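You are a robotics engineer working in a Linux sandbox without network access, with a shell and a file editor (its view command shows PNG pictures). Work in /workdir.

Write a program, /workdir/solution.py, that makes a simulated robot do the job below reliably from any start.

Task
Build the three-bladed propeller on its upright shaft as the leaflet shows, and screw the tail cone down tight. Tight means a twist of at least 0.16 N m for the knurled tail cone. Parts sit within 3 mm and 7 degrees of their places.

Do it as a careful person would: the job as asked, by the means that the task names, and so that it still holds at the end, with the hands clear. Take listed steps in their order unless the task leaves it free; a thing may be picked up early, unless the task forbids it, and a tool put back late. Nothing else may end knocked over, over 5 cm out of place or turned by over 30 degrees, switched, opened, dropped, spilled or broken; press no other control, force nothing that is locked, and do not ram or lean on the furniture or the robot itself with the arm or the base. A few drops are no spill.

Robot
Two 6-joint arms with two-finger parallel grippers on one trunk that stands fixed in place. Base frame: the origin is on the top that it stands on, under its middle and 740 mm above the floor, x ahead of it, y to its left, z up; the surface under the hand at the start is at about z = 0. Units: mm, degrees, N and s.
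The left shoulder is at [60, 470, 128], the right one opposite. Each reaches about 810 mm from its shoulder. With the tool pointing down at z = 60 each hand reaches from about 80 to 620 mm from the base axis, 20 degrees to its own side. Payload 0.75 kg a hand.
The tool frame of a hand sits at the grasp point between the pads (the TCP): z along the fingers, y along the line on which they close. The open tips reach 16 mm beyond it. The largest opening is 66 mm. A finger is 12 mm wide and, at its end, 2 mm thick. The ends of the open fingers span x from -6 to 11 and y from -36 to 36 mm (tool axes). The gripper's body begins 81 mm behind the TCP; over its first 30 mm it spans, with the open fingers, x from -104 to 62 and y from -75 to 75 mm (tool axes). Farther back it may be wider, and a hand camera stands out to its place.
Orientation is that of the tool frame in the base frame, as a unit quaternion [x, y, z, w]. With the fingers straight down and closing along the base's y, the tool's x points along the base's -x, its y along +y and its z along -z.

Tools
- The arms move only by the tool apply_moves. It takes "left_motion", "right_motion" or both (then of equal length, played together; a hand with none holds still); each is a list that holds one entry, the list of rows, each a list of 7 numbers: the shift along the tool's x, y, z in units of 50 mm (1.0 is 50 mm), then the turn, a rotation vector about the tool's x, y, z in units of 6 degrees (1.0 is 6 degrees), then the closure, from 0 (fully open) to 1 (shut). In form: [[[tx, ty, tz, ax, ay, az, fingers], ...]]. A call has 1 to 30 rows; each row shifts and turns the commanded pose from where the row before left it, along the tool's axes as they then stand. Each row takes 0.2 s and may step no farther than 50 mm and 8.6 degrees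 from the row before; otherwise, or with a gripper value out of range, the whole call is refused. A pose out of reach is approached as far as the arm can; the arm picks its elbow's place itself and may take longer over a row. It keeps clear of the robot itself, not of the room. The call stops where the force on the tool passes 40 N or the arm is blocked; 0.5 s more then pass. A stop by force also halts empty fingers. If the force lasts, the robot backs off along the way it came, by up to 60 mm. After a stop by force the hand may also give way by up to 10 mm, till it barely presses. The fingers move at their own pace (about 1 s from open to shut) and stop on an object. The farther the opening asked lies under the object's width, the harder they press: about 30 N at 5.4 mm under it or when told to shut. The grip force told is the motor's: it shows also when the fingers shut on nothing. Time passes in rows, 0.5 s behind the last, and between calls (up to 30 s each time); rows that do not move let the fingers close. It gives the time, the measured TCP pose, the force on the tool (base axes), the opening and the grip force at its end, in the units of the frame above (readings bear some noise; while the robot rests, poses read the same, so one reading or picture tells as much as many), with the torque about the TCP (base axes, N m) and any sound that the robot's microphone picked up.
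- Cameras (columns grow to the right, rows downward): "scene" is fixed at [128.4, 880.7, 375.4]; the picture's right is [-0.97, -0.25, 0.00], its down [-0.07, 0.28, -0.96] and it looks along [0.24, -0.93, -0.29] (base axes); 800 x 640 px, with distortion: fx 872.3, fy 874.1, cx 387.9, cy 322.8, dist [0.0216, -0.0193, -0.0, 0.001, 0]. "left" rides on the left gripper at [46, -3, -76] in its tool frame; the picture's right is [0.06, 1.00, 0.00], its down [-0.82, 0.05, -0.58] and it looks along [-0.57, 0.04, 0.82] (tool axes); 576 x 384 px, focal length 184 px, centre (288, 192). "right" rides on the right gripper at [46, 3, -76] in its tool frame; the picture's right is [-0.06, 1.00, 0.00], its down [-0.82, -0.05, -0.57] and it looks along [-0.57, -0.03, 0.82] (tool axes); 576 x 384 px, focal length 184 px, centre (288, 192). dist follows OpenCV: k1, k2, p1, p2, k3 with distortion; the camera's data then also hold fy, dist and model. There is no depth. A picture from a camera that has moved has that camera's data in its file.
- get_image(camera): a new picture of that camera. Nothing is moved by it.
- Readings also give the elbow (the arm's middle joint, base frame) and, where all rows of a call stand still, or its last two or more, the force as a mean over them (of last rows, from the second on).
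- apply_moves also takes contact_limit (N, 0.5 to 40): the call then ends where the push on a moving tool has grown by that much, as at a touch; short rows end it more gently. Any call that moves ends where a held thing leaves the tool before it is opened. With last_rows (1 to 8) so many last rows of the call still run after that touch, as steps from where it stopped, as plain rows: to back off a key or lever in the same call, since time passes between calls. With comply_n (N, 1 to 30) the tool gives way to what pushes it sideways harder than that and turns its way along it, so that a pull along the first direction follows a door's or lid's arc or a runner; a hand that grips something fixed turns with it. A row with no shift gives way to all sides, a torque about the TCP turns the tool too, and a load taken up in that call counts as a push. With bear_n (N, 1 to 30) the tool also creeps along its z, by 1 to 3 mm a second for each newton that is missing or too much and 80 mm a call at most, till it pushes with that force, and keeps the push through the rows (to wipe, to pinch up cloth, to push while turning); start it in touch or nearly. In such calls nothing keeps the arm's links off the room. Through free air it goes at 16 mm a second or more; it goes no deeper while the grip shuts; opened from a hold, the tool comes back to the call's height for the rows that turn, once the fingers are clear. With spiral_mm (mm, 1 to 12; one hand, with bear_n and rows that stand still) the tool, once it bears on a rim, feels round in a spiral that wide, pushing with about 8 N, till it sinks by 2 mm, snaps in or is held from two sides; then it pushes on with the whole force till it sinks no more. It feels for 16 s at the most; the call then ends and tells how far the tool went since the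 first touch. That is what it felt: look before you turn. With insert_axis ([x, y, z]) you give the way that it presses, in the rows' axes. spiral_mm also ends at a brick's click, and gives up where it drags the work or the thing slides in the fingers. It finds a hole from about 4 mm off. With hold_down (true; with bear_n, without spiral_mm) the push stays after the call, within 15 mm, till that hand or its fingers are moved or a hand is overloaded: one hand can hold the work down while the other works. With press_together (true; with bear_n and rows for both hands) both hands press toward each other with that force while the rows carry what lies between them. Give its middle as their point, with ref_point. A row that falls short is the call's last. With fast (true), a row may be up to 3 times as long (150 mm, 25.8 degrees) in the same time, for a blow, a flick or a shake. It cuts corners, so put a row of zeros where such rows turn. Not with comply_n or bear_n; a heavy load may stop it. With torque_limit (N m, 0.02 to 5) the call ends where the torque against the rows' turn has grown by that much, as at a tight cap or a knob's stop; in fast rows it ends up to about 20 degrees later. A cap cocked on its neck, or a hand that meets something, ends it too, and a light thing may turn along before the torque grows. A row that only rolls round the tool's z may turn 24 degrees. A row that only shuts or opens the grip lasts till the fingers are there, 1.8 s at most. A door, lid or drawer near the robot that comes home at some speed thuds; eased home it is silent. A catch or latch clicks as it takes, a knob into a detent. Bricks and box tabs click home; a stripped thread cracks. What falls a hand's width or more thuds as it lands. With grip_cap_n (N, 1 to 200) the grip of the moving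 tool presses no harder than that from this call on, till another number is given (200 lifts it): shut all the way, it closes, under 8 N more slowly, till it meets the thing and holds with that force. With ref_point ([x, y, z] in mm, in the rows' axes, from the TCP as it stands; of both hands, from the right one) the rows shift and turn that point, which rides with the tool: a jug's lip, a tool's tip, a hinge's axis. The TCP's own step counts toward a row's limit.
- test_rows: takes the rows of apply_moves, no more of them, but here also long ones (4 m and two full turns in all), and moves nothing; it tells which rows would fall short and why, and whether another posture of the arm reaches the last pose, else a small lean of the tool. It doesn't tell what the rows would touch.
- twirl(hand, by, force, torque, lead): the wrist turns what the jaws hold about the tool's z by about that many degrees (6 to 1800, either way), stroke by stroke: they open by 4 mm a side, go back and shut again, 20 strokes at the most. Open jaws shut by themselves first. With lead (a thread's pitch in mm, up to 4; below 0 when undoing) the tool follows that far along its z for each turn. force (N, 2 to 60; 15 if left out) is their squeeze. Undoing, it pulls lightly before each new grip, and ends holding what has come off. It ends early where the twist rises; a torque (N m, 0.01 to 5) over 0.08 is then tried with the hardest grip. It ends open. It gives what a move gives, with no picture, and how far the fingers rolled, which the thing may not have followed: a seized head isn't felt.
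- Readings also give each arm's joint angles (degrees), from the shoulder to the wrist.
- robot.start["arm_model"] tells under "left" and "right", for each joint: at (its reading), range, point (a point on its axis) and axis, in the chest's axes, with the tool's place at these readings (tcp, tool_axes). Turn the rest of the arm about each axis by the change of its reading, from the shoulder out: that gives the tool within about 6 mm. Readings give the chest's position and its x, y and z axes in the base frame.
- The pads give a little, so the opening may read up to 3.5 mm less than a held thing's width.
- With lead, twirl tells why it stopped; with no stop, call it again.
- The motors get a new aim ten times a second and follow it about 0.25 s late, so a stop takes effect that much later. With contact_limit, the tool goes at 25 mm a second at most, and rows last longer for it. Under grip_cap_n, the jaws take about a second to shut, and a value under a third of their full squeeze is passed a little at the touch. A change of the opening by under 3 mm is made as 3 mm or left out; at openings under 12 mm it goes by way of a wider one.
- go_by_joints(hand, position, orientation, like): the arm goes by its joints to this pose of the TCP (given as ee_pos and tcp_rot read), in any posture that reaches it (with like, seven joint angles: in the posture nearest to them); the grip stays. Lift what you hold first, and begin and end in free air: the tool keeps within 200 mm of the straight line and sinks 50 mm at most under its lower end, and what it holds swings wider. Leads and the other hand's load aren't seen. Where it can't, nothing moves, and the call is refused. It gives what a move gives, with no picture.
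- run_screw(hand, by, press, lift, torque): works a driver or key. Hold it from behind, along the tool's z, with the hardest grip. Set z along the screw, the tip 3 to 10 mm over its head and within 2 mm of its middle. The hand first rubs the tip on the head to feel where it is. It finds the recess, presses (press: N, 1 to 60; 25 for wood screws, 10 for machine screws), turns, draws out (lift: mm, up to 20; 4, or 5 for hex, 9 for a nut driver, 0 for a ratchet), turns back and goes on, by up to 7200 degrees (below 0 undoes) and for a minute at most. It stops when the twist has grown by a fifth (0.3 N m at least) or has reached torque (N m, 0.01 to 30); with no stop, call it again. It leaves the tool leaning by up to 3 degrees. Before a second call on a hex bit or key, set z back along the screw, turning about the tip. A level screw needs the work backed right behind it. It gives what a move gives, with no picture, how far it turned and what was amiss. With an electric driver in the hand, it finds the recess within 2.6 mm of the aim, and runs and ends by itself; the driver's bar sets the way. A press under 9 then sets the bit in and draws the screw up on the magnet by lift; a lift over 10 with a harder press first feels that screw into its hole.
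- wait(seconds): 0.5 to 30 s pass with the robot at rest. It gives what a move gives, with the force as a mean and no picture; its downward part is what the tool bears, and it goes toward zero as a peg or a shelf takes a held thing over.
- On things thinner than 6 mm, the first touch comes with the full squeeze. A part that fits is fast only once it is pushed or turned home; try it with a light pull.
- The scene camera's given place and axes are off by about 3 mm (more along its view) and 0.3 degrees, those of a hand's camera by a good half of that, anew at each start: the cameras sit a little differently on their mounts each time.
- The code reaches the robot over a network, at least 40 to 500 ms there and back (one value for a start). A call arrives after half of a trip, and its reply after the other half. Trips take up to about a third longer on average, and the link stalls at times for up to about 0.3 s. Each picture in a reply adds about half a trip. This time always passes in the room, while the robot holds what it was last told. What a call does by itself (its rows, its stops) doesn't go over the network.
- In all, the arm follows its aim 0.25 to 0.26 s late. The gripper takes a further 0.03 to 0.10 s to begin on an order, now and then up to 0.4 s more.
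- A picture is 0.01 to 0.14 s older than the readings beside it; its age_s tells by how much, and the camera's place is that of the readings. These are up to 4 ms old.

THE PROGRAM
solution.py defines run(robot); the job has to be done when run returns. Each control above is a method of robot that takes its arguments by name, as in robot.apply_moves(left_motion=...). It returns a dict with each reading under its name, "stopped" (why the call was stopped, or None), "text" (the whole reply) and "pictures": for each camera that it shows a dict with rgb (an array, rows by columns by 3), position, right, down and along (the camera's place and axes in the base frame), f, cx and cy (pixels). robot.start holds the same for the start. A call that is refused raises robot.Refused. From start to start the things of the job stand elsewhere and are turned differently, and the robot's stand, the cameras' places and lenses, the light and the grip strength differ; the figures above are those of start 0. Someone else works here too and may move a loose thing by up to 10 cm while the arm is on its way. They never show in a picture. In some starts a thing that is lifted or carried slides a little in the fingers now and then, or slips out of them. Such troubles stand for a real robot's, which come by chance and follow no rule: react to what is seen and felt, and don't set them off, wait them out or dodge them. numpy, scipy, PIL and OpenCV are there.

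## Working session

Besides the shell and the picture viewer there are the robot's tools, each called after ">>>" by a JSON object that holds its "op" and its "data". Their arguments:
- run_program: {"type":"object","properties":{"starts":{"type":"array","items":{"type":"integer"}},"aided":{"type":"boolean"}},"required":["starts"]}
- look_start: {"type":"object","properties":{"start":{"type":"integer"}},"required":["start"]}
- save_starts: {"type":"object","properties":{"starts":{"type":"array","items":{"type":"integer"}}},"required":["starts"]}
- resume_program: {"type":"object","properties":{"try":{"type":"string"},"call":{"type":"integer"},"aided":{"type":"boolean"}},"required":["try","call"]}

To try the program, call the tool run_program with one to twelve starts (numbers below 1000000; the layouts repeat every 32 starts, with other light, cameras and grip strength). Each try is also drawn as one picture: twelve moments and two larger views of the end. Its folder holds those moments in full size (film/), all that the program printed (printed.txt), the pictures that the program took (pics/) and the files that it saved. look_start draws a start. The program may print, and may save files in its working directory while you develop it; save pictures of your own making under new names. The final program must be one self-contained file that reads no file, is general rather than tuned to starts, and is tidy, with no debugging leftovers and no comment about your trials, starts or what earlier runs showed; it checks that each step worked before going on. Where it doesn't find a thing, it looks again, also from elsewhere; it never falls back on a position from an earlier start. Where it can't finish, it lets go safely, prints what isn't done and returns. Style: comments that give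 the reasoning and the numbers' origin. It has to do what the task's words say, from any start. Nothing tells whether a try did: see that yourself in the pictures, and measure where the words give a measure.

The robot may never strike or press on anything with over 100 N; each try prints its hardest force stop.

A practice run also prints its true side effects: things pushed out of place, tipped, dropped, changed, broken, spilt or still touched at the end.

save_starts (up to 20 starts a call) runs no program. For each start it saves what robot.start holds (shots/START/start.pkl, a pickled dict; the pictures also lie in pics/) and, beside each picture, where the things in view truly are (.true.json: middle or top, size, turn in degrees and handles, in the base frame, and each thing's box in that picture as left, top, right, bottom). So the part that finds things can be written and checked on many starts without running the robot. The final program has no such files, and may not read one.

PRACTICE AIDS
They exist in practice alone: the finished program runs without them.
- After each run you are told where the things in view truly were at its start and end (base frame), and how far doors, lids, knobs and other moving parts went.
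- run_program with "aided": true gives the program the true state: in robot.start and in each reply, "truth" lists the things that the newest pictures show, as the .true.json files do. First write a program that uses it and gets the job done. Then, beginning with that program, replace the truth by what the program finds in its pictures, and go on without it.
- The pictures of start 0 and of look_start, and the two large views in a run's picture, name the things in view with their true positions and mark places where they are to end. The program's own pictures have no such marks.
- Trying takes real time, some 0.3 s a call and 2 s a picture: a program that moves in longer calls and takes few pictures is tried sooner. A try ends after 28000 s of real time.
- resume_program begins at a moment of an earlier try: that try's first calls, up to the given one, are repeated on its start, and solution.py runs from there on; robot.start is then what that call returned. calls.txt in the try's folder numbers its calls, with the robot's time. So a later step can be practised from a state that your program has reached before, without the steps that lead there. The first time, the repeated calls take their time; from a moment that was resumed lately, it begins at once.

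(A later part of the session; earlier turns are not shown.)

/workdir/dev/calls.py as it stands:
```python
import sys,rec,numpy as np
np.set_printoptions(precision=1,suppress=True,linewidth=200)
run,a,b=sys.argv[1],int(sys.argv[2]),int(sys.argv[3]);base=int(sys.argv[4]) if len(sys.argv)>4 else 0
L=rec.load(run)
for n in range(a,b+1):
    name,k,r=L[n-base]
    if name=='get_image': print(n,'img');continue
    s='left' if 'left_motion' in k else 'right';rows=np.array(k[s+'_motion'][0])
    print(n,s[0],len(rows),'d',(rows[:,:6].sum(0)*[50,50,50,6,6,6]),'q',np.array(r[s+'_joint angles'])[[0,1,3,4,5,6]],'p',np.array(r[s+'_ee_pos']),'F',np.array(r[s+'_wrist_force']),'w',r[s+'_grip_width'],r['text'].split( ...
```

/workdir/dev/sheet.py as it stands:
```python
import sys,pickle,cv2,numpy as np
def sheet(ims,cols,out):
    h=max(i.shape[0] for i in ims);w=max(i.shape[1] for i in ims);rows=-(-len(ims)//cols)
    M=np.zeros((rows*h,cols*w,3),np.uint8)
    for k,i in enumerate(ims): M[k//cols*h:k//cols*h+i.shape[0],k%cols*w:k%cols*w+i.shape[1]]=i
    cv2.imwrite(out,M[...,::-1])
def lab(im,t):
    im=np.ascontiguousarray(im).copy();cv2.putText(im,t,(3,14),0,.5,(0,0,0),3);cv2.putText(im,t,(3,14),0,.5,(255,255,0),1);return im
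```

```bash
cd /workdir && awk -F'[][ ]' '$2>=236 && $2<=520' runs/029_start33/log.txt | cut -c1-200
```

```text
[236 365s] gauge 0.73 [ 3.4  0.5 15.2] [ 0.   0.2 -1.1]
[236 365s] miss [-1.3  0.1 -0.7  0.  -0.4  0.7]
[244 365s] hub 1.1 -> -89.5
[244 365s] on_stack vane 0.73 [-0.5  0.5  0.   5.  -0.4  1.2]
[244 365s] on_stack vane 0.19 [ 0.2 -0.9 -0.6 -1.3  4.1  1.6]
[244 365s] on_stack vane 0.22 [ 1.9  5.4 -1.4  1.6  3.3 10.4]
[244 365s] stack [('vane', True)]
[244 365s] CHECKPOINT 244 vane
[245 365s] === PLAN vane right cost 8.0 at [ 197. -182.   11.] lean 28 grip 26
[249 365s] sight vane 1.01 [ 196.9 -182.2   10.7] tilt 47.4 xhead 77.0 zhead 165
[250 365s] === PLAN vane right cost 6.7 at [ 197. -182.   11.] lean 36 grip 16
[259 403s] settle False [-0.7 -1.2 -1.   0.1  0.3 -0.3]
[261 405s] grip right 0 -> 7.85 22.8
[263 405s] gauge 0.67 [ 4.5 -0.1 13.7] [0. 0. 0.]
[263 405s] picked True lean 36 grip 3
[263 405s] start_on
[266 405s] gauge 0.78 [ 4.3 -0.  13.9] [-0.4 -0.1 -0. ]
[267 417s] settle False [-2.2 -0.5  1.4 -0.1 -0.3 -0.2]
[268 417s] gauge 0.74 [ 4.4  0.  13.7] [-0.6 -0.   0.1]
[268 417s] hub -0.5 -> -90.0
[268 417s] miss [ 2.8 -1.  15.7 -0.2  0.2  0.6]
[268 417s] settle False [-2.8  1.   1.2  0.2 -0.2 -0.6]
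[269 417s] gauge 0.70 [ 4.5  0.1 13.6] [-0.6  0.   0.3]
[269 417s] hub 0.1 -> -89.9
[269 417s] miss [ 2.5 -1.5 17.3 -0.4  0.2  0.4]
[269 417s] settle False [-2.5  1.5 -0.4  0.4 -0.2 -0.4]
[270 417s] gauge 0.70 [ 4.5  0.2 13.6] [-0.7  0.1  0.4]
[270 417s] hub 0.0 -> -89.8
[270 417s] miss [ 2.5 -1.6 17.4 -0.5  0.2  0.3]
[270 417s] settle False [-2.5  1.6 -0.5  0.5 -0.2 -0.3]
[271 417s] gauge 0.70 [ 4.5  0.1 13.6] [-0.5  0.   0.2]
[271 417s] hub -0.0 -> -89.8
[271 417s] miss [ 2.5 -1.4 17.3 -0.3  0.1  0.4]
[272 420s] miss [ 1.8  0.2 15.7 -0.2  0.2  0.5]
[273 421s] miss [ 1.8  0.5 15.5 -0.2  0.3  0.5]
[274 422s] miss [ 1.8  0.6 15.4 -0.2  0.3  0.4]
[275 424s] miss [ 1.2  1.  15.  -0.2  0.3  0.4]
[276 425s] miss [-1.3  0.5  4.2 -1.1  0.8  0.5]
[277 425s] gauge 0.70 [ 0.5 -0.2 20.6] [-0.4  5.5 -0.1]
[277 425s] miss [-3.6  1.4 -2.4 -3.9 -3.9  0.9]
[282 425s] gauge 0.63 [ 0.6 -0.5 20.3] [ 0.7  5.1 -0.8]
[285 444s] settle False [ -4.   -2.8 -21.6  -2.9   1.1   0.3]
[286 444s] gauge 0.54 [ 0.3 -0.1 19.6] [-1.4  7.6  0.3]
[286 444s] hub -1.0 -> -90.9
[286 444s] miss [ 3.5  3.2 39.1  3.5  2.3 -0.1]
[287 446s] settle False [ -3.4  -3.2 -22.7  -2.7   1.2   0.1]
[288 446s] gauge 0.54 [ 0.3 -0.1 19.5] [-0.9  8.1  0.2]
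[288 446s] hub -2.8 -> -93.7
[288 446s] miss [ 3.1  3.8 39.9  1.8 -0.9  2.8]
[290 450s] STOP stopped in row 3 (right hand): the force on the tool passed its limit at 40 N (the readings are from after the stop); the commanded pose is now the measured one []
[290 450s] TROUBLE stopped in row 3 (right hand): the force on the tool passed its limit at 40 N (the readings are from after the stop)
[290 450s] RECOVER vane 0
[290 450s] CHECKPOINT 290 recover
[293 454s] PUT ASIDE
[306 454s] hub -64.6 -> -158.3
[306 454s] on_stack vane 0.13 [ 0.1  0.7  7.7  0.7 -0.1  1.3]
[306 454s] on_stack vane 0.11 [-0.3 -0.9  1.2 -0.7 -3.2  2.1]
[306 454s] on_stack vane 0.10 [ 4.7 -0.4  4.8 -0.3  3.8  9.3]
[306 454s] stack []
[331 454s] stock board [318.  26.] leaflet [  0.01 515.52]
[331 454s]     toothed half 1.13 [431.1 111.1  12.7] tilt 0.3 xhead -109.2 zhead -47
[331 454s]     vane 1.01 [ 446.4 -119.7   22.4] tilt 18.4 xhead -90.1 zhead -25
[331 454s]     vane 1.00 [159.8  56.2  18.4] tilt 4.5 xhead 92.3 zhead 99
[331 454s]     vane 0.95 [147.3  29.8  16.2] tilt 4.0 xhead -147.2 zhead -165
[331 454s]     cone 0.75 [444.7 -64.3  31.2] tilt 103.8 xhead -133.4 zhead 49
[331 454s] CHECKPOINT 331 vane
[333 454s] === PLAN vane right cost 0.3 at [160.  56.  18.] lean 6 grip 10
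[337 454s] sight vane 0.90 [159.7  56.4  17.3] tilt 4.1 xhead 92.2 zhead 95
[338 454s] === PLAN vane right cost 0.2 at [160.  56.  17.] lean 6 grip 10
[345 544s] grip right 0 -> 7.85 22.9
[346 546s] STOP stopped in row 9 (right hand): the held thing left the tool; the commanded pose is now the measured one []
[346 546s] TROUBLE stopped in row 9 (right hand): the held thing left the tool
[346 546s] RECOVER vane 1
[346 546s] CHECKPOINT 346 recover
[357 546s] hub -10.3 -> -168.5
[357 546s] on_stack vane 0.14 [-1.   3.6  7.  -5.   3.5  6.7]
[357 546s] on_stack vane 0.14 [-0.8  0.4  2.3  0.1 -7.5  1.2]
[357 546s] on_stack vane 0.10 [ 4.5 -1.   6.6 -1.8 -1.1  8.5]
[357 546s] stack []
[382 546s] stock board [318.  26.] leaflet [  0.01 515.52]
[382 546s]     toothed half 1.17 [431.  110.9  12.6] tilt 0.5 xhead 9.1 zhead 46
[382 546s]     vane 1.06 [ 445.8 -119.9   23.5] tilt 20.6 xhead -88.9 zhead -24
[382 546s]     vane 0.91 [159.8  52.4  19.3] tilt 5.0 xhead 91.2 zhead 104
[382 546s]     vane 0.85 [147.9  25.6  16.2] tilt 4.0 xhead -145.4 zhead -161
[382 546s]     cone 0.76 [444.4 -64.2  31.4] tilt 104.6 xhead -133.2 zhead 48
[382 546s] CHECKPOINT 382 vane
[383 546s] === PLAN vane left cost 0.2 at [160.  52.  19.] lean 5 grip 0
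[387 546s] sight vane 1.09 [159.1  52.5  18.3] tilt 3.8 xhead 90.5 zhead 91
[388 546s] === PLAN vane left cost 0.1 at [159.  52.  18.] lean 4 grip 0
[400 638s] grip left 0 -> 7.7 22.9
[402 638s] gauge 0.81 [ 2.  -0.1 13.7] [0. 0. 0.]
[402 638s] picked True lean 3 grip 1
[402 638s] start_on
[405 638s] gauge 0.80 [ 1.9 -0.  13.8] [-0.2 -0.2 -0.1]
[410 638s] gauge 0.80 [ 1.9  0.1 13.8] [-0.4 -0.3 -0.3]
[410 638s] hub 2.9 -> -165.7
[410 638s] miss [ 0.5  1.3 18.3 -0.5 -0.2 -2.6]
[414 638s] gauge 0.77 [ 1.9  0.  13.7] [-0.6 -0.5 -0.3]
[414 638s] hub 3.2 -> -162.4
[414 638s] miss [ 0.8  2.  15.7 -0.6 -0.2 -3.1]
[419 638s] gauge 0.79 [ 1.9  0.1 13.7] [-0.5 -0.4 -0.3]
[419 638s] hub 2.1 -> -160.3
[419 638s] miss [ 0.6  1.3 17.4 -0.5 -0.2 -2.1]
[423 638s] gauge 0.80 [ 1.9  0.1 13.6] [-0.5 -0.5 -0.3]
[423 638s] hub 2.4 -> -157.9
[423 638s] miss [ 0.8  1.8 17.6 -0.4 -0.1 -2.5]
[424 673s] miss [ 1.5 -0.4 17.  -0.7 -0.2 -2.5]
[425 674s] miss [ 1.3 -0.5 16.8 -0.7 -0.2 -2.5]
[426 676s] miss [ 0.6 -0.1 12.1 -0.2  0.3 -2.5]
[427 677s] miss [ 0.8  0.1  7.2  0.2  0.5 -2.5]
[428 678s] miss [ 0.3  0.9  2.4  0.8  0.8 -2.5]
[429 678s] gauge 0.78 [ 1.9  0.  13.8] [-0.5 -0.4 -0.3]
[429 678s] miss [ 0.   2.3  2.4  1.   0.7 -2.5]
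[437 678s] gauge 0.80 [ 1.9  0.  13.8] [-0.5 -0.5 -0.3]
[437 678s] hub 2.4 -> -155.5
[437 678s] miss [ 0.5  1.1 17.1 -0.5 -0.4 -2.4]
[444 678s] gauge 0.82 [ 1.9  0.1 13.8] [-0.5 -0.4 -0.3]
[444 678s] hub 1.9 -> -153.6
[444 678s] miss [ 0.4  1.1 17.7 -0.8 -0.4 -1.8]
[447 678s] gauge 0.82 [ 1.9 -0.  13.8] [-0.3 -0.4 -0.2]
[447 678s] hub 1.6 -> -152.1
[447 678s] miss [ 0.3  1.2 17.7 -0.6 -0.4 -1.7]
[450 678s] gauge 0.83 [ 1.9  0.  13.6] [-0.3 -0.5 -0.2]
[450 678s] hub 2.8 -> -149.3
[450 678s] miss [ 0.3  1.8 17.2 -0.5 -0.3 -2.7]
[451 708s] miss [ 0.2 -0.3 16.9 -0.7 -0.1 -2.6]
[452 710s] miss [ 0.4 -0.1 15.9 -0.6 -0.2 -2.6]
[453 711s] miss [ 0.   0.3 11.4 -0.1  0.2 -2.6]
[454 712s] miss [ 0.2  0.5  7.7  0.3  0.4 -2.6]
[455 713s] miss [-0.3  1.1  2.7  0.7  0.6 -2.7]
[456 713s] gauge 0.80 [ 1.9 -0.  13.9] [-0.5 -0.3 -0.2]
[456 713s] miss [-0.7  2.6  2.6  0.9  0.4 -2.7]
[462 713s] gauge 0.83 [ 1.9  0.  13.8] [-0.2 -0.3 -0.2]
[462 713s] hub 0.6 -> -148.7
[462 713s] miss [ 0.2  0.9 18.5 -0.  -0.  -0.7]
[464 713s] gauge 0.82 [ 1.9 -0.1 13.8] [-0.1 -0.3 -0.1]
[464 713s] hub 3.4 -> -145.3
[464 713s] miss [ 0.1  1.  17.9 -0.   0.3 -3.4]
[467 713s] gauge 0.82 [ 1.7 -0.  14. ] [-0.1 -0.1 -0.1]
[467 713s] hub 2.3 -> -143.0
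[467 713s] miss [ 0.4  1.1 16.7  0.2  0.3 -2.3]
[472 713s] gauge 0.80 [ 1.7 -0.  14.2] [ 0.   0.1 -0.1]
[472 713s] hub 2.9 -> -140.1
[472 713s] miss [ 0.1  1.8 15.2  0.6  0.3 -2.8]
[473 736s] miss [ 0.9  0.3 14.5  0.4  0.3 -2.7]
[474 737s] miss [-0.2  1.5 13.5  0.7  0.4 -2.7]
[475 738s] miss [-0.1  0.8 11.8  0.7  0.6 -2.8]
[476 739s] miss [-0.3  1.7  7.7  1.2  0.8 -2.7]
[477 741s] miss [-1.   2.3  2.9  1.6  1.1 -2.7]
[478 741s] gauge 0.82 [ 1.7  0.  14.3] [-0.1  0.2 -0.1]
[478 741s] miss [-1.3  3.4  3.3  1.8  1.  -2.7]
[488 741s] gauge 0.84 [ 1.8  0.1 13.9] [-0.  -0.2 -0.3]
[488 741s] hub 1.3 -> -138.8
[488 741s] miss [-0.   1.  17.8 -0.7 -0.5 -1.3]
[491 741s] gauge 0.84 [ 1.8  0.  13.8] [ 0.  -0.2 -0.2]
[491 741s] hub 0.4 -> -138.4
[491 741s] miss [ 0.1  1.1 17.3 -0.7 -0.4 -0.4]
[499 741s] gauge 0.84 [ 1.9  0.  13.7] [ 0.1 -0.3 -0.2]
[499 741s] hub 1.4 -> -137.0
[499 741s] miss [ 0.1  1.  16.4 -0.8 -0.5 -1.4]
[503 741s] gauge 0.83 [ 1.9  0.  13.6] [ 0.2 -0.4 -0.2]
[503 741s] hub 2.0 -> -135.0
[503 741s] miss [ 0.1  1.  16.2 -0.9 -0.2 -2. ]
[504 778s] miss [ 0.5 -0.2 16.1 -1.  -0.3 -2.1]
[505 779s] miss [ 0.2  0.1 14.9 -1.  -0.1 -2. ]
[506 780s] miss [ 0.   0.3 10.1 -0.5  0.1 -2. ]
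[507 781s] miss [-0.1  0.8  6.2 -0.   0.4 -2. ]
[508 781s] gauge 0.79 [ 1.9  0.  13.9] [-0.1 -0.3 -0.2]
[508 781s] miss [-0.5  1.9  6.   0.2  0.1 -1.9]
[509 784s] miss [ 0.1  1.2 -2.1 -0.  -0.1  0. ]
[510 784s] gauge 0.80 [ 1.9  0.  14. ] [-0.1 -0.2 -0.2]
[510 784s] miss [-0.7  2.2 -2.1  0.1 -0.   0.1]
[518 784s] hub 30.1 -> -104.9
[518 784s] on_stack vane 0.10 [ 4.4 -1.4  7.7  0.1  2.5 -8.4]
[518 784s] on_stack vane 0.07 [-0.4  2.1  3.2 -1.1  3.  -3.9]
[518 784s] on_stack vane 0.16 [ 0.9  0.1  7.6 -0.2 -5.   1.1]
[518 784s] stack []
[518 784s] TROUBLE a vane has come off the stack
[518 784s] RECOVER vane 2
[518 784s] CHECKPOINT 518 recover
```

```bash
cd /workdir && export OMP_NUM_THREADS=1 && cat dev/vs.py && python dev/vs.py 029_start33 266 290 "*gauge*" && python dev/calls.py 029_start33 264 300 | cut -c1-220
```

```text
import sys,glob,cv2
from sheet import sheet
run=sys.argv[1];a,b=(int(sys.argv[2]),int(sys.argv[3])) if len(sys.argv)>3 else (0,9999)
pat=sys.argv[4] if len(sys.argv)>4 else ''
F=[f for f in sorted(glob.glob(f'/workdir/runs/{run}/v/*{pat}*.jpg')) if a<=int(f.split('/')[-1][:4])<=b]
if not pat: F=[f for f in F if not('look' in f and any(g!=f and g.split('/')[-1][:4]==f.split('/')[-1][:4] and 'gauge' in g for g in F))]
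print(len(F));sheet([cv2.imread(f)[...,::-1] for f in F[:16]],4,'/workdir/pics/v.png')
9
264 r 9 d [ -9.5 -15.5 -23.2  -0.8  -4.7   3.5] q [ 87.   -2.9 133.  -46.   51.9  40.8] p [ 188.4 -178.    75. ] F [ 0.4 -2.   0.7] w 15.7 
265 r 17 d [-189.5 -152.4  -15.2  -30.8   -9.9  -73.6] q [ 63.   48.5  29.8   4.7 100.7 -85. ] p [300.8  37.1 144.2] F [-0.3 -2.6  0.6] w 15.7 
266 img
267 r 9 d [ 2.6  1.5 29.5  0.6  0.5  0.6] q [ 63.   46.   40.6   3.9  91.8 -84.9] p [303.2  37.1 112. ] F [ 9.6 19.  11.7] w 15.7 
268 img
269 img
270 img
271 img
272 r 3 d [ 0.4  0.2  4.9 -0.5  0.   0. ] q [ 63.   46.1  40.4   3.9  92.1 -84.9] p [302.9  37.1 112.2] F [-11.1 -22.5  -5.3] w 15.7 
273 r 3 d [ 0.4  0.2  4.9 -0.5  0.   0. ] q [ 63.   46.2  40.2   3.9  92.1 -84.9] p [302.9  37.4 112. ] F [-11.6 -21.4  -1.4] w 15.7 
274 r 3 d [ 0.4  0.2  4.9 -0.5  0.   0. ] q [ 63.   46.3  40.2   3.9  92.1 -84.9] p [302.9  37.5 111.9] F [-0.6 -3.2  9.6] w 15.7 
275 r 3 d [ 0.4  0.2  4.9 -0.5  0.   0. ] q [ 63.1  46.3  40.2   3.9  92.  -84.8] p [302.3  37.9 111.5] F [ -8.  -15.6   6.1] w 15.7 
276 r 3 d [ 0.4  0.2  4.9 -0.5  0.   0. ] q [ 63.3  47.2  40.6   4.   91.9 -84.8] p [300.   37.7 100.6] F [0.9 3.1 7.1] w 15.7 
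277 img
278 r 1 d [-0.6 -0.7 -9.   1.1 -0.4 -0.4] q [ 63.2  47.2  40.8   4.1  91.7 -84.8] p [299.9  37.7  99.8] F [ 7.5 15.3  7.1] w 15.7 
279 r 8 d [ -3.5  -1.3 -25.1   2.6  -0.4  -0.1] q [ 63.2  46.4  40.9   4.3  91.8 -84.8] p [299.6  37.3 106.9] F [-2.7 -5.8 -9.3] w 15.7 
280 r 14 d [ -4.5  -1.7 -52.3   5.3  -0.6  -0.4] q [ 63.2  40.2  42.7   4.6  90.7 -84.8] p [297.8  36.3 158.2] F [10.2 21.5  3.8] w 15.7 
281 r 21 d [  5.7 -26.1  17.6  11.8   5.9 119.8] q [63.4 43.2 37.1 -4.6 91.6 35.3] p [330.8  34.6 159. ] F [-12.  -23.7 -10.8] w 15.7 
282 img
283 r 11 d [ 5.1 -0.8 30.7 -1.   0.4  0.9] q [62.9 40.8 45.2 -3.7 83.7 36.2] p [333.6  37.4 140.8] F [ 3.1  5.3 10.4] w 15.7 
284 r 8 d [ 3.9 -0.9 11.4  0.7  1.1  0. ] q [62.9 40.5 45.7 -3.6 83.3 36.6] p [333.8  36.9 140.8] F [ -4.  -12.1   7.6] w 15.7 
285 r 5 d [ 0.  -0.4 -1.7 -0.5  0.1  0. ] q [62.7 40.2 46.3 -3.3 82.8 36.5] p [333.9  36.6 141.1] F [11.6 19.7 21. ] w 15.7 
286 img
287 r 8 d [ 1.5  0.2  2.3  2.6 -2.7 -0.4] q [64.1 39.4 48.  -7.  81.4 38. ] p [332.5  36.7 141.2] F [ 7.6 13.4 19.1] w 15.7 
288 img
289 r 8 d [ 0.6 -1.3  0.2  0.1 -0.4  3. ] q [64.2 38.5 49.6 -7.5 80.1 41.2] p [332.6  35.6 141.5] F [-0.7 -4.9 12.2] w 15.7 
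290 r 5 d [ 8.9 -2.2 19.9  1.4  2.4 -0.3] q [64.2 38.3 49.7 -7.3 80.1 41.2] p [332.7  35.2 142.5] F [ -7.7 -13.6  -5.3] w 15.7 
291 l 1 d [ 1.4  0.2 -3.1  0.6 -0.6  0. ] q [ 9.4  4.8 83.1  1.4 91.2  9.4] p [441.7 402.3 233.2] F [12.4 -3.6  6.1] w 64.7 
292 r 1 d [ 2.   1.4  3.8  0.1  0.6 -0.1] q [64.2 38.4 49.7 -7.3 80.1 41.2] p [332.7  35.3 142.7] F [-2.7 -8.2 -2.1] w 15.7 
293 r 7 d [ -3.8   0.2 -19.2  -1.3  -1.5   0.2] q [64.1 38.3 49.7 -7.1 80.  41.2] p [332.3  35.8 143.2] F [ 8.9 16.5  0.4] w 15.7 
294 r 15 d [133.7 143.9  71.2 -22.6   0.1 -60.1] q [ 77.4  27.7  87.    6.3  45.8 -13.8] p [160.5  52.7  53.2] F [-0.9 -9.1 -2.9] w 15.7 
295 r 7 d [ 8.7 -1.4 25.9  0.  -0.3  0.1] q [ 77.4  29.9  88.3   7.3  41.7 -14.8] p [160.6  55.8  30.6] F [-1.8 -3.5  0.5] w 15.7 
296 r 7 d [ 3.1 -0.6  5.8  0.1  0.1  0. ] q [ 77.4  29.9  88.5   7.2  40.9 -14.9] p [161.   56.9  29.9] F [1.6 6.9 9.3] w 15.7 
297 r 1 d [-4.9  0.6 -5.  -0.  -0.5 -0.2] q [ 77.4  29.9  88.5   7.2  41.  -14.9] p [161.   56.9  30.1] F [ -1.9 -11.4  -0.6] w 15.7 
298 r 3 d [0. 0. 0. 0. 0. 0.] q [ 77.4  29.9  88.4   7.2  41.1 -14.9] p [161.1  56.9  30.3] F [ -3.3 -11.   -0.6] w 28.7 
299 r 10 d [-21.6  -0.3 -37.    0.7  -4.4  -0.5] q [ 77.4  25.8  88.4   7.3  41.2 -15.2] p [162.2  62.1  69.1] F [-0.5  2.6 -0.9] w 28.7 
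300 r 3 d [0. 0. 0. 0. 0. 0.] q [ 77.3  25.8  88.4   7.5  41.2 -15.4] p [162.   62.   69.1] F [0.  3.5 0.2] w 65.5 
```

View /workdir/pics/v.png

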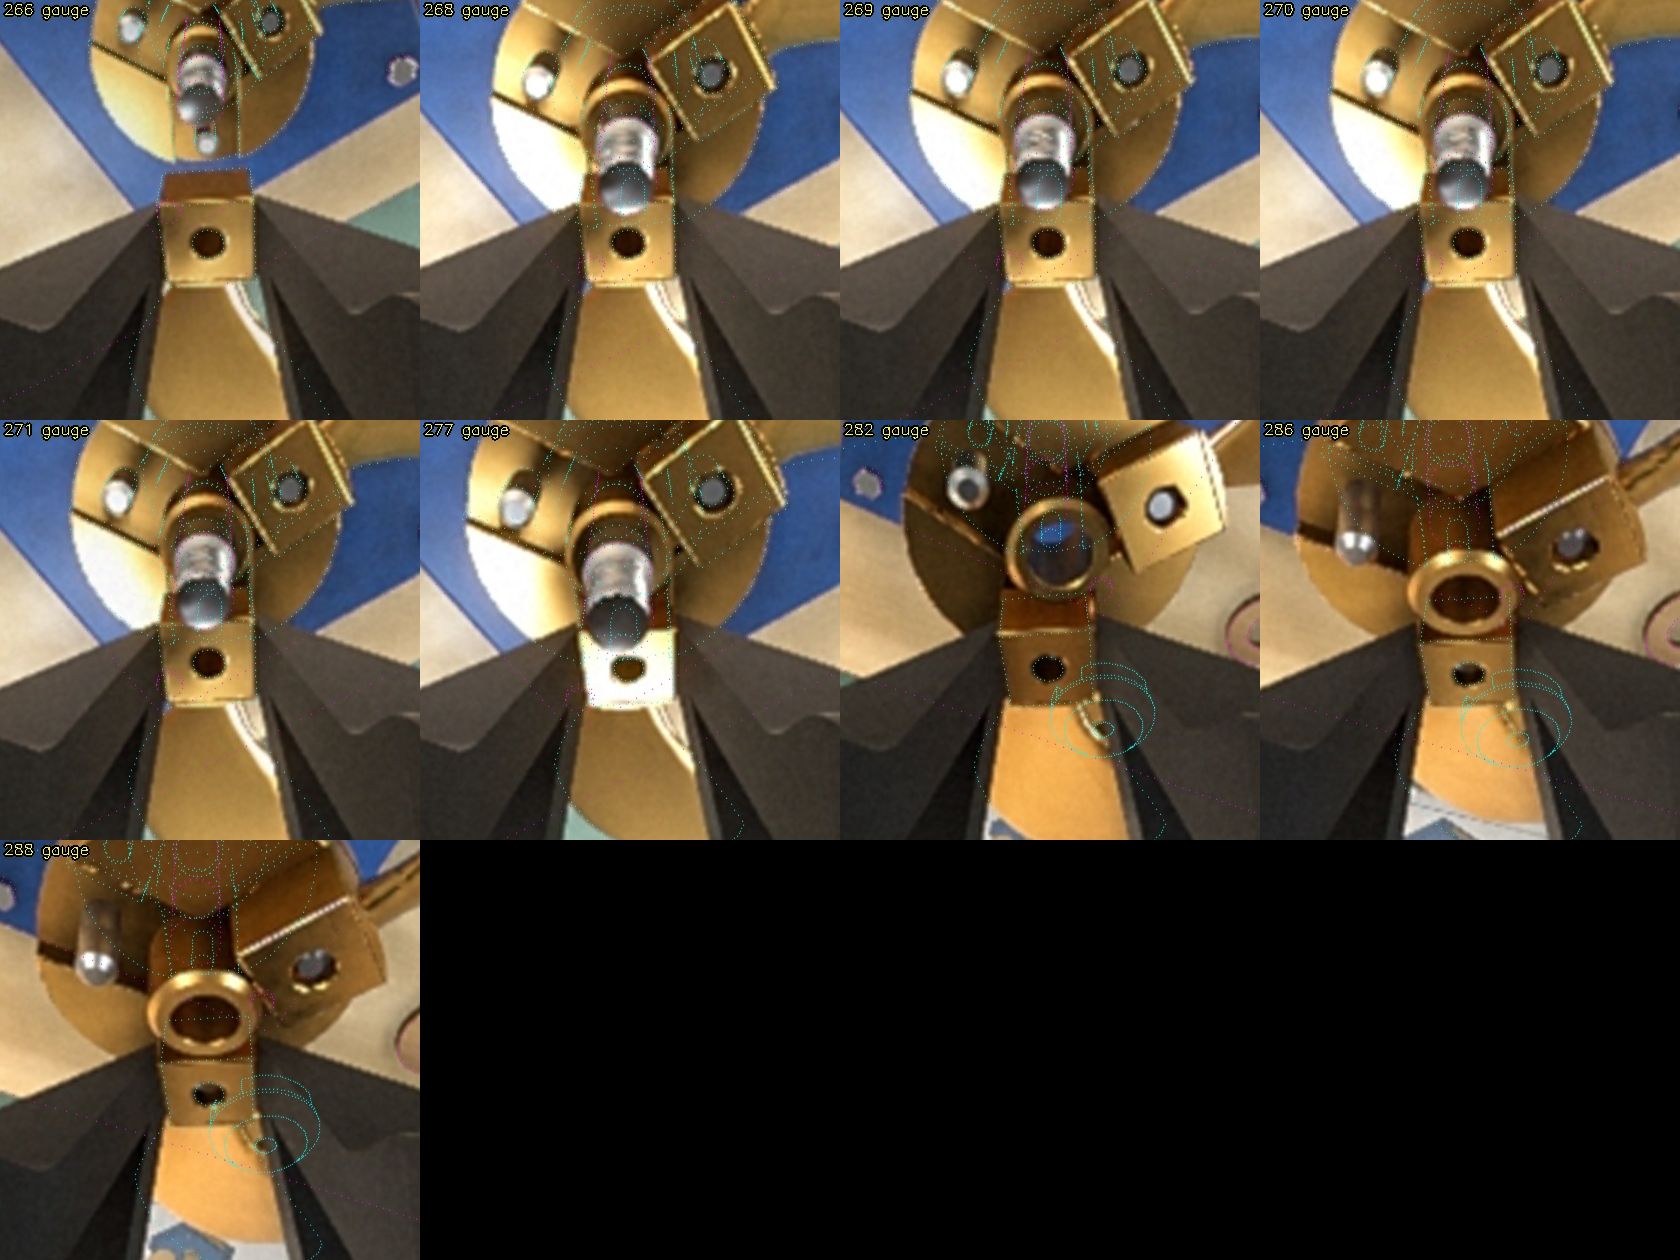

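```bash
cd /workdir && cat src/b_vision.py
```

```text
# ------------------------------------------------------------------------------ vision

def camera_pose(picture):
    axes = np.array([picture['right'], picture['down'], picture['along']], float).T
    return frame(Rotation.from_matrix(axes).as_matrix(), picture['position'])


def sample(image, at):
    """The image at an (n, 2) or (n, m, 2) array of pixel positions; 0 outside it."""
    at = np.asarray(at, np.float32)
    values = cv2.remap(image, at.reshape(len(at), -1, 2), None, cv2.INTER_LINEAR)
    return values.reshape(at.shape[:-1] + image.shape[2:])


class View:
    """A hand camera's picture with its pose, its edges and its colour classes."""

    def __init__(self, picture, pose, gain):
        self.pose = pose
        self.focal = picture['f']
        self.centre = np.array([picture['cx'], picture['cy']]) - .5
        self.raw = picture['rgb'][:330]  # lower rows show only the gripper
        image = cv2.GaussianBlur(self.raw * np.float32(gain), (0, 0), .7)
        red, green, blue = cv2.split(image)
        self.light = image.mean(2)
        self.level = cv2.GaussianBlur(self.light, (0, 0), 3) + 30
        # Brass on wood differs more in colour than in brightness.
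        channels = cv2.merge([.6 * self.light, red - blue, 1.5 * (red - green)])
        self.dx = cv2.Sobel(channels, -1, 1, 0) / 8
        self.dy = cv2.Sobel(channels, -1, 0, 1) / 8
        self.redness = np.log((red + 8) / (green + 8))
        self.blueness = np.log((blue + 8) / (green + 8))
        self.free = np.pad(np.ones(np.subtract(self.light.shape, 6), np.uint8), 3)
        self._classes = {}

    def colour(self, name):
        """How surely each pixel has this colour, from 0 to 1.

        With the wood balanced to (redness, blueness) = (0.17, -0.3), brass is near
        (0.33, -0.73), the table (-0.16, -0.13), and steel and paper (0.04, -0.06).
        """
        if name not in self._classes:
            r, b, light, get = self.redness, self.blueness, self.light, self.colour
            self._classes[name] = np.float32({
                'blue': lambda: ramp(b - r, .3, .6),
                'green': lambda: (ramp(r, 0, -.08) * ramp(b, .12, .03) * ramp(light, 25, 45)
                                  * (self.raw[..., 0] < 240)),  # red is cut off in bright wood
                'wood': lambda: ramp(r, .02, .1),
                'black': lambda: ramp(light, 105, 75) * ramp(abs(b - r), .6, .4),
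                'brass': lambda: ramp(b, -.38, -.5) * ramp(b + r, -.12, -.25),
                'red': lambda: ramp(r, .4, .6) * ramp(b + r, .1, .3),
                'steel': lambda: (ramp(b, -.2, -.12) * ramp(r, -.07, -.02) * ramp(r, .2, .12)
                                  * ramp(b - r, .15, .05) * ramp(light, 60, 85)),
                'glare': lambda: ramp(self.raw[..., 1].astype(float), 225, 245),
                'not blue': lambda: 1 - get('blue'),
                'not black': lambda: 1 - get('black'),
            }[name]())
        return self._classes[name]

    def evidence(self, kind):
        """Per pixel, from -1 (not a part of this kind) to 1; glare and holes say nothing."""
        own = self.colour(COLOURS[kind])
        against = (1 - self.colour('glare')) * ramp(self.light, 25, 50)
        if COLOURS[kind] == 'steel':  # it mirrors the wood and the table
            against = against * (.3 + .7 * np.maximum(self.colour('brass'), self.colour('blue')))
        elif COLOURS[kind] == 'brass':  # sheen and dowels look grey
            against = against * (1 - self.colour('steel'))
        return np.float32((own - (1 - own) * against) * self.free)

    def grain(self):
        """Per pixel, the edges' direction as cosine and sine of twice its angle."""
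        xx, yy, xy = ((a * b).sum(2) for a, b in ((self.dx, self.dx), (self.dy, self.dy),
                                                  (self.dx, self.dy)))
        scale = self.free / (xx + yy + (.025 * self.level) ** 2)
        return cv2.GaussianBlur(cv2.merge([(yy - xx) * scale, -2 * xy * scale]), (0, 0), 1.2)

    @property
    def eye(self):
        return self.pose[:3, 3]

    def depth(self, points):
        return (points - self.eye) @ self.pose[:3, 2]

    def project(self, points):
        local = (points - self.eye) @ self.pose[:3, :3]
        return self.centre + self.focal * local[..., :2] / np.maximum(local[..., 2:], 1)

    def on_level(self, pixels, z):
        """Where the pixels' rays meet the level z."""
        flat = (np.asarray(pixels, float) - self.centre) / self.focal
        rays = flat @ self.pose[:3, :2].T + self.pose[:3, 2]
        return self.eye + rays * (z - self.eye[2]) / np.minimum(rays[..., 2:], -1e-3)

    def shows(self, points):
        return (sample(self.free, self.project(points)) > 0) & (self.depth(points) > 15)

    def silhouette(self, solids, pose, corner=(0, 0), size=None):
        mask = np.zeros(size or self.free.shape, np.uint8)
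        for solid in solids:
            points = carry(pose, solid)
            if self.depth(points).min() > 1:
                pixels = np.int32((self.project(points) - corner) * 8)
                cv2.fillConvexPoly(mask, cv2.convexHull(pixels), 1, shift=3)
        return mask

    def cover(self, solids, pose, margin=2):
        """Leaves the pixels behind these solids out of all further matching."""
        kernel = np.ones((2 * margin + 1,) * 2, np.uint8)
        self.free = self.free & (1 - cv2.dilate(self.silhouette(solids, pose), kernel))


class Target:
    """A shape that is expected in a view. sides names the colours inside and outside
    its outline, where only the outline is to be matched; blockers may hide it."""

    def __init__(self, view, shape, pose, sides=None, blockers=()):
        self.view, self.shape, self.pose, self.sides = view, shape, pose, sides
        self.blockers = blockers

    def probe(self, pose, reach):
        """Looks across each edge sample, reach pixels to either side, for picture edges."""
        view, shape = self.view, self.shape
        index = shape.edges(carry(invert(pose), view.eye), self.sides is not None)
        points = carry(pose, shape.point[index])
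        shown = view.shows(points) if len(index) else np.zeros(0, bool)
        for other, other_pose in self.blockers:
            back = invert(other_pose)
            shown[shown] = ~other.hides(carry(back, points[shown]), carry(back, view.eye))
        if not shown.any():
            return None
        index, points = index[shown], points[shown]
        local, pixels = carry(invert(view.pose), points), view.project(points)
        along = view.project(points + .1 * shape.tangent[index] @ pose[:3, :3].T) - pixels
        span = length(along) + 1e-9
        along /= span[:, None]
        across = along[:, ::-1] * (-1, 1)
        # pull: pixels across the edge for each mm that the sample moves.
        pull = np.c_[across, -(across * local[:, :2]).sum(1) / local[:, 2]]
        pull = pull * view.focal / local[:, 2:] @ view.pose[:3, :3].T
        outward = (shape.face_a[index] + shape.face_b[index]) @ pose[:3, :3].T
        sign = np.where((pull * outward).sum(1) < 0, -1, 1)[:, None]
        across, along, pull = (across * sign)[:, None], along[:, None], pull * sign
        steps = np.arange(-reach - .5, reach + .6, .5)
        line = pixels[:, None] + steps[:, None] * across
        level = sample(view.level, pixels)[:, None]
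        dx, dy = sample(view.dx, line), sample(view.dy, line)
        slope = length(dx * across[..., :1] + dy * across[..., 1:]) / level
        askew = length(dx * along[..., :1] + dy * along[..., 1:]) / level
        before, peak, after = slope[:, :-2], slope[:, 1:-1], slope[:, 2:]
        crest = (peak >= before) & (peak > after)
        bend = np.minimum(before - 2 * peak + after, -1e-9)
        offset = steps[1:-1] + np.where(crest, .25 * (before - after) / bend, 0)
        # A step of 2.5 % a pixel is about what grain and shading give by themselves.
        s = np.maximum(peak - 1.5 * askew[:, 1:-1], 0)
        strength = crest * s * s / (s * s + .025 ** 2) * (.5 + np.minimum(s, .3) / .3)
        for name, side in zip(self.sides or (), (-2, 2)):
            strength = strength * sample(view.colour(name), line[:, 1:-1] + side * across)
        weight = shape.weight[index] * np.minimum(1, 10 * span * local[:, 2] / view.focal)
        return points, pull, weight, offset, strength


def fit(targets, about, prior, blurs=(4, 2.5, 1.5, 1, .7)):
    """Finds the one step about a point that lays all targets on the pictures' edges.

    Each edge sample is drawn to the picture edges near it, within a blur (pixels) that
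    narrows in turn. prior is the step's covariance. Returns the step, the share of the
    edges that found a match, and the information that the pictures gave.
    """
    step, stiffness = np.zeros(6), np.linalg.inv(prior)
    for blur in blurs:
        probes = [t.probe(nudge(t.pose, step, about), np.ceil(2.2 * blur)) for t in targets]
        if not any(probes):
            return step, 0., np.zeros((6, 6))
        points, pull, weight, offset, strength = map(np.concatenate,
                                                     zip(*filter(None, probes)))
        jacobian = np.c_[pull, np.cross(points - about - step[:3], pull) * DEG]
        change = np.zeros(6)
        for _ in range(4):
            miss = offset - (jacobian @ change)[:, None]
            match = strength * np.exp(-miss * miss / (2 * blur * blur))
            total = match.sum(1)
            found = weight * total / (total + .15)
            weighted = jacobian.T * found / (2 * blur) ** 2
            information = weighted @ jacobian
            force = weighted @ ((match * miss).sum(1) / (total + 1e-9))
            change += np.linalg.solve(information + stiffness,
                                      force - stiffness @ (step + change))
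        turned = Rotation.from_rotvec(change[3:] * DEG) * Rotation.from_rotvec(step[3:] * DEG)
        step = np.r_[step[:3] + change[:3], turned.as_rotvec() / DEG]
    return step, found.sum() / weight.sum(), information


def refine(views, kind, pose, prior, blurs=(4, 2.5, 1.5, 1, .7), blockers=()):
    """A part's pose after fitting it to the views, and the share of its edges matched."""
    shape = SHAPES[kind]
    about = carry(pose, shape.middle)
    targets = [Target(view, shape, pose, blockers=blockers) for view in views]
    step, share, _ = fit(targets, about, prior, blurs)
    return nudge(pose, step, about), share


def overlap(views, kind, pose):
    """How well the part's silhouette agrees with the colours in and just around it."""
    agree = total = 1e-9
    for view in views:
        inside = view.silhouette(SHAPES[kind].solids, pose) & view.free
        if inside.any():
            width = int(np.sqrt(inside.sum()) / 5) + 1
            around = cv2.dilate(inside, np.ones((2 * width + 1,) * 2, np.uint8)) > inside
            evidence = view.evidence(kind)
            agree += evidence[inside > 0].sum() - np.maximum(evidence[around], 0).sum()
            total += inside.sum()
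    return agree / total if total > 1 else 0.


# The tilts in which the turned parts come to rest, free or leaning on an edge, each with
# the lead in score that it needs to be believed.
HALF_TILTS = {0: 0, 22: 0, 158: .15, 180: .1}
TILTS = {'bearing': {0: 0, 28: 0, 103: 0, 180: .05}, 'washer': {0: 0, 22: 0},
         'dowelled half': HALF_TILTS, 'toothed half': HALF_TILTS,
         'cone': {0: 0, 90: .05, 107: 0}}
# Scores under these mean that the part is not there; an empty place gives less than 0.
CONVINCING = {kind: .55 for kind in SHAPES} | {'cone': .3}
UP = np.array([0, 0, 1.])


def attitudes(kind):
    """Families of rough ways in which a part may lie, some 15 to 30 degrees apart."""
    if kind == 'vane':
        return [turn(2, np.arange(0, 360, 15)) @ turn(1, pitch) @ turn(0, roll)
                for pitch, roll in ((9, -16), (5, 5), (0, -48), (22, -10), (-15, -25),
                                    (0, 55), (0, 95))]
    return [turn(2, np.arange(0, 360, 15 if 45 < tilt < 135 else 30 if tilt % 180 else 360))
            @ turn(1, tilt) for tilt in TILTS[kind]]


def merit(views, kind, pose, share, let_down):
    """A pose's score: near 1 for a brass part that is there, 0.5 to 0.9 for the cone."""
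    tilt = angle_between(pose[:3, 2], UP)
    oddity = min((lead + .15 * ramp(abs(tilt - usual), 5, 25)
                  for usual, lead in TILTS.get(kind, {}).items()), default=0)
    afloat = abs(pose[2, 3] - let_down(kind, pose)[2, 3])
    return share + .5 * overlap(views, kind, pose) - oddity - .2 * ramp(afloat, 2, 12)


def stencil(view, shape, pose, centre, half):
    """The shape's silhouette and the direction of its edges, to be laid over a view's
    evidence and grain. An edge counts as much as a strip of colour 9 mm wide."""
    image = np.zeros((2 * half + 1, 2 * half + 1, 3), np.float32)
    image[..., 0] = view.silhouette(shape.solids, pose, centre - half, image.shape[:2])
    index = shape.edges(carry(invert(pose), view.eye), False)
    pixels = view.project(carry(pose, shape.point[index]))
    along = view.project(carry(pose, shape.point[index] + shape.tangent[index])) - pixels
    twice = 2 * np.arctan2(along[:, 1], along[:, 0])
    weight = 9 * shape.weight[index] * length(along) * view.focal / view.depth(pose[:3, 3])
    x, y = np.int32(pixels - centre + half + .5).clip(0, 2 * half).T
    np.add.at(image[..., 1:], (y, x), weight[:, None] * np.c_[np.cos(twice), np.sin(twice)])
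    return image


def recognise(views, kind, spot, let_down, reach=22):
    """The best score and pose for a part of this kind within reach of a spot.

    Stencils of all attitudes are slid over the first view, and let_down rests each pose
    on what lies under it. The best few are then fitted to the edges in all views.
    """
    shape, view = SHAPES[kind], views[0]
    scale = view.focal / view.depth(spot)
    half = int(1.5 * scale * length(shape.hull - shape.middle).max()) + 2
    slack = int(reach * scale)
    centre = view.project(spot).round()
    scene = np.pad(np.dstack([view.evidence(kind), view.grain()]), ((400,), (400,), (0,)))
    scene = cv2.getRectSubPix(scene, (2 * (half + slack) + 1,) * 2, tuple(centre + 400))

    def guess(attitude):
        pose = let_down(kind, shift(*spot - carry(attitude, shape.middle)) @ attitude)
        middle = carry(pose, shape.middle)
        match = cv2.matchTemplate(scene, stencil(view, shape, pose, view.project(middle), half),
                                  cv2.TM_CCORR)
        _, score, _, at = cv2.minMaxLoc(match)
        for _ in range(2):
            step = view.on_level(centre + at - slack, middle[2]) - middle
            pose = let_down(kind, shift(*step) @ pose)
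            middle = carry(pose, shape.middle)
        return score, pose

    def fitted(pose, blurs):
        prior = spread(4, 4, 1.5, 5, 5, 12) if kind == 'cone' else spread(4, 4, 3, 12, 12, 12)
        pose, share = refine(views, kind, pose, prior, blurs)
        return merit(views, kind, pose, share, let_down), pose

    # The cone's outline is too faint for its stencil alone to tell which way it points.
    each, in_all = (12, 24) if kind == 'cone' else (3, 9)
    guesses = [g for family in attitudes(kind) for g in top_few(each, map(guess, family))]
    results = []
    for _, pose in top_few(3, (fitted(pose, (3, 2, 1.3)) for _, pose in top_few(in_all, guesses))):
        if 'half' in kind:  # a silhouette doesn't tell where the channels point
            pose = best_of(fitted(pose @ turn(2, spin), (2, 1.3)) for spin in range(0, 120, 15))[1]
        results.append(fitted(pose, (2, 1.3, 1, .7)))
    return best_of(results)


def find_in_hand(view, kind, anchor, grip_point, up, blockers):
    """The pose of a pinched part in tool axes, the share of its edges matched, and the
    anchor for the next time. Fits start from that, lest their small errors add up.

    Between the pads the part can slide along x and z and pivot about y. All of that is
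    tried against the picture's grain; the anchor moves only for a clearly better match.
    """
    shape, grain = SHAPES[kind], view.grain()
    pads = carry(anchor, grip_point)
    slides = np.stack(np.mgrid[-8:8.1:.8, :1, -8:12.1:1.], -1).reshape(-1, 3)
    guesses = []
    for pivot in range(-60, 61, 6):
        turned = nudge(anchor, np.array([0, 0, 0, 0, pivot, 0.]), pads)
        index = shape.edges(carry(invert(turned), view.eye), False)
        points = carry(turned, shape.point[index])
        along = (view.project(carry(turned, shape.point[index] + shape.tangent[index]))
                 - view.project(points))
        twice = 2 * np.arctan2(along[:, 1], along[:, 0])
        weight = shape.weight[index] * length(along)
        found = sample(grain, view.project(points + slides[:, None]))
        scores = (found * np.c_[np.cos(twice), np.sin(twice)]).sum(-1) @ weight / weight.sum()
        guesses.append((scores.max(), shift(*slides[scores.argmax()]) @ turned))
    # Only the part's apparent size tells its distance from the camera, and sheen or brass
    # behind it can put that off by several mm. It helps that weight and pushes act vertically.
    prior = spread(.5, .4, .5, 2, 2.5, 2)
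    prior[:3, :3] += np.outer(up * (1, 0, 1), up * (1, 0, 1)) * 1.2 ** 2
    results = []
    for guess in [anchor] + [guess for _, guess in top_few(6, guesses)]:
        pose, share = refine([view], kind, guess, prior, (2.5, 1.5, 1, .7), blockers)
        step = gap(anchor, pose, grip_point)
        doubt = (.03 + .05 * ramp(length(step[:3]), 2, 8) + .2 * ramp(length(step[3:]), 5, 40)
                 + .1 * ramp(length(np.cross(step[:3], up)), 1, 4))
        score = share + .3 * overlap([view], kind, pose)
        if guess is anchor:
            results.append((score, pose, share, anchor))
        elif carry(pose, grip_point)[2] < TIP + 6:  # farther out the pads would have lost it
            results.append((score - doubt, pose, share,
                            nudge(anchor, step * (1, 0, 1, 0, 1, 0), pads)))
    return best_of(results)[1:]
```

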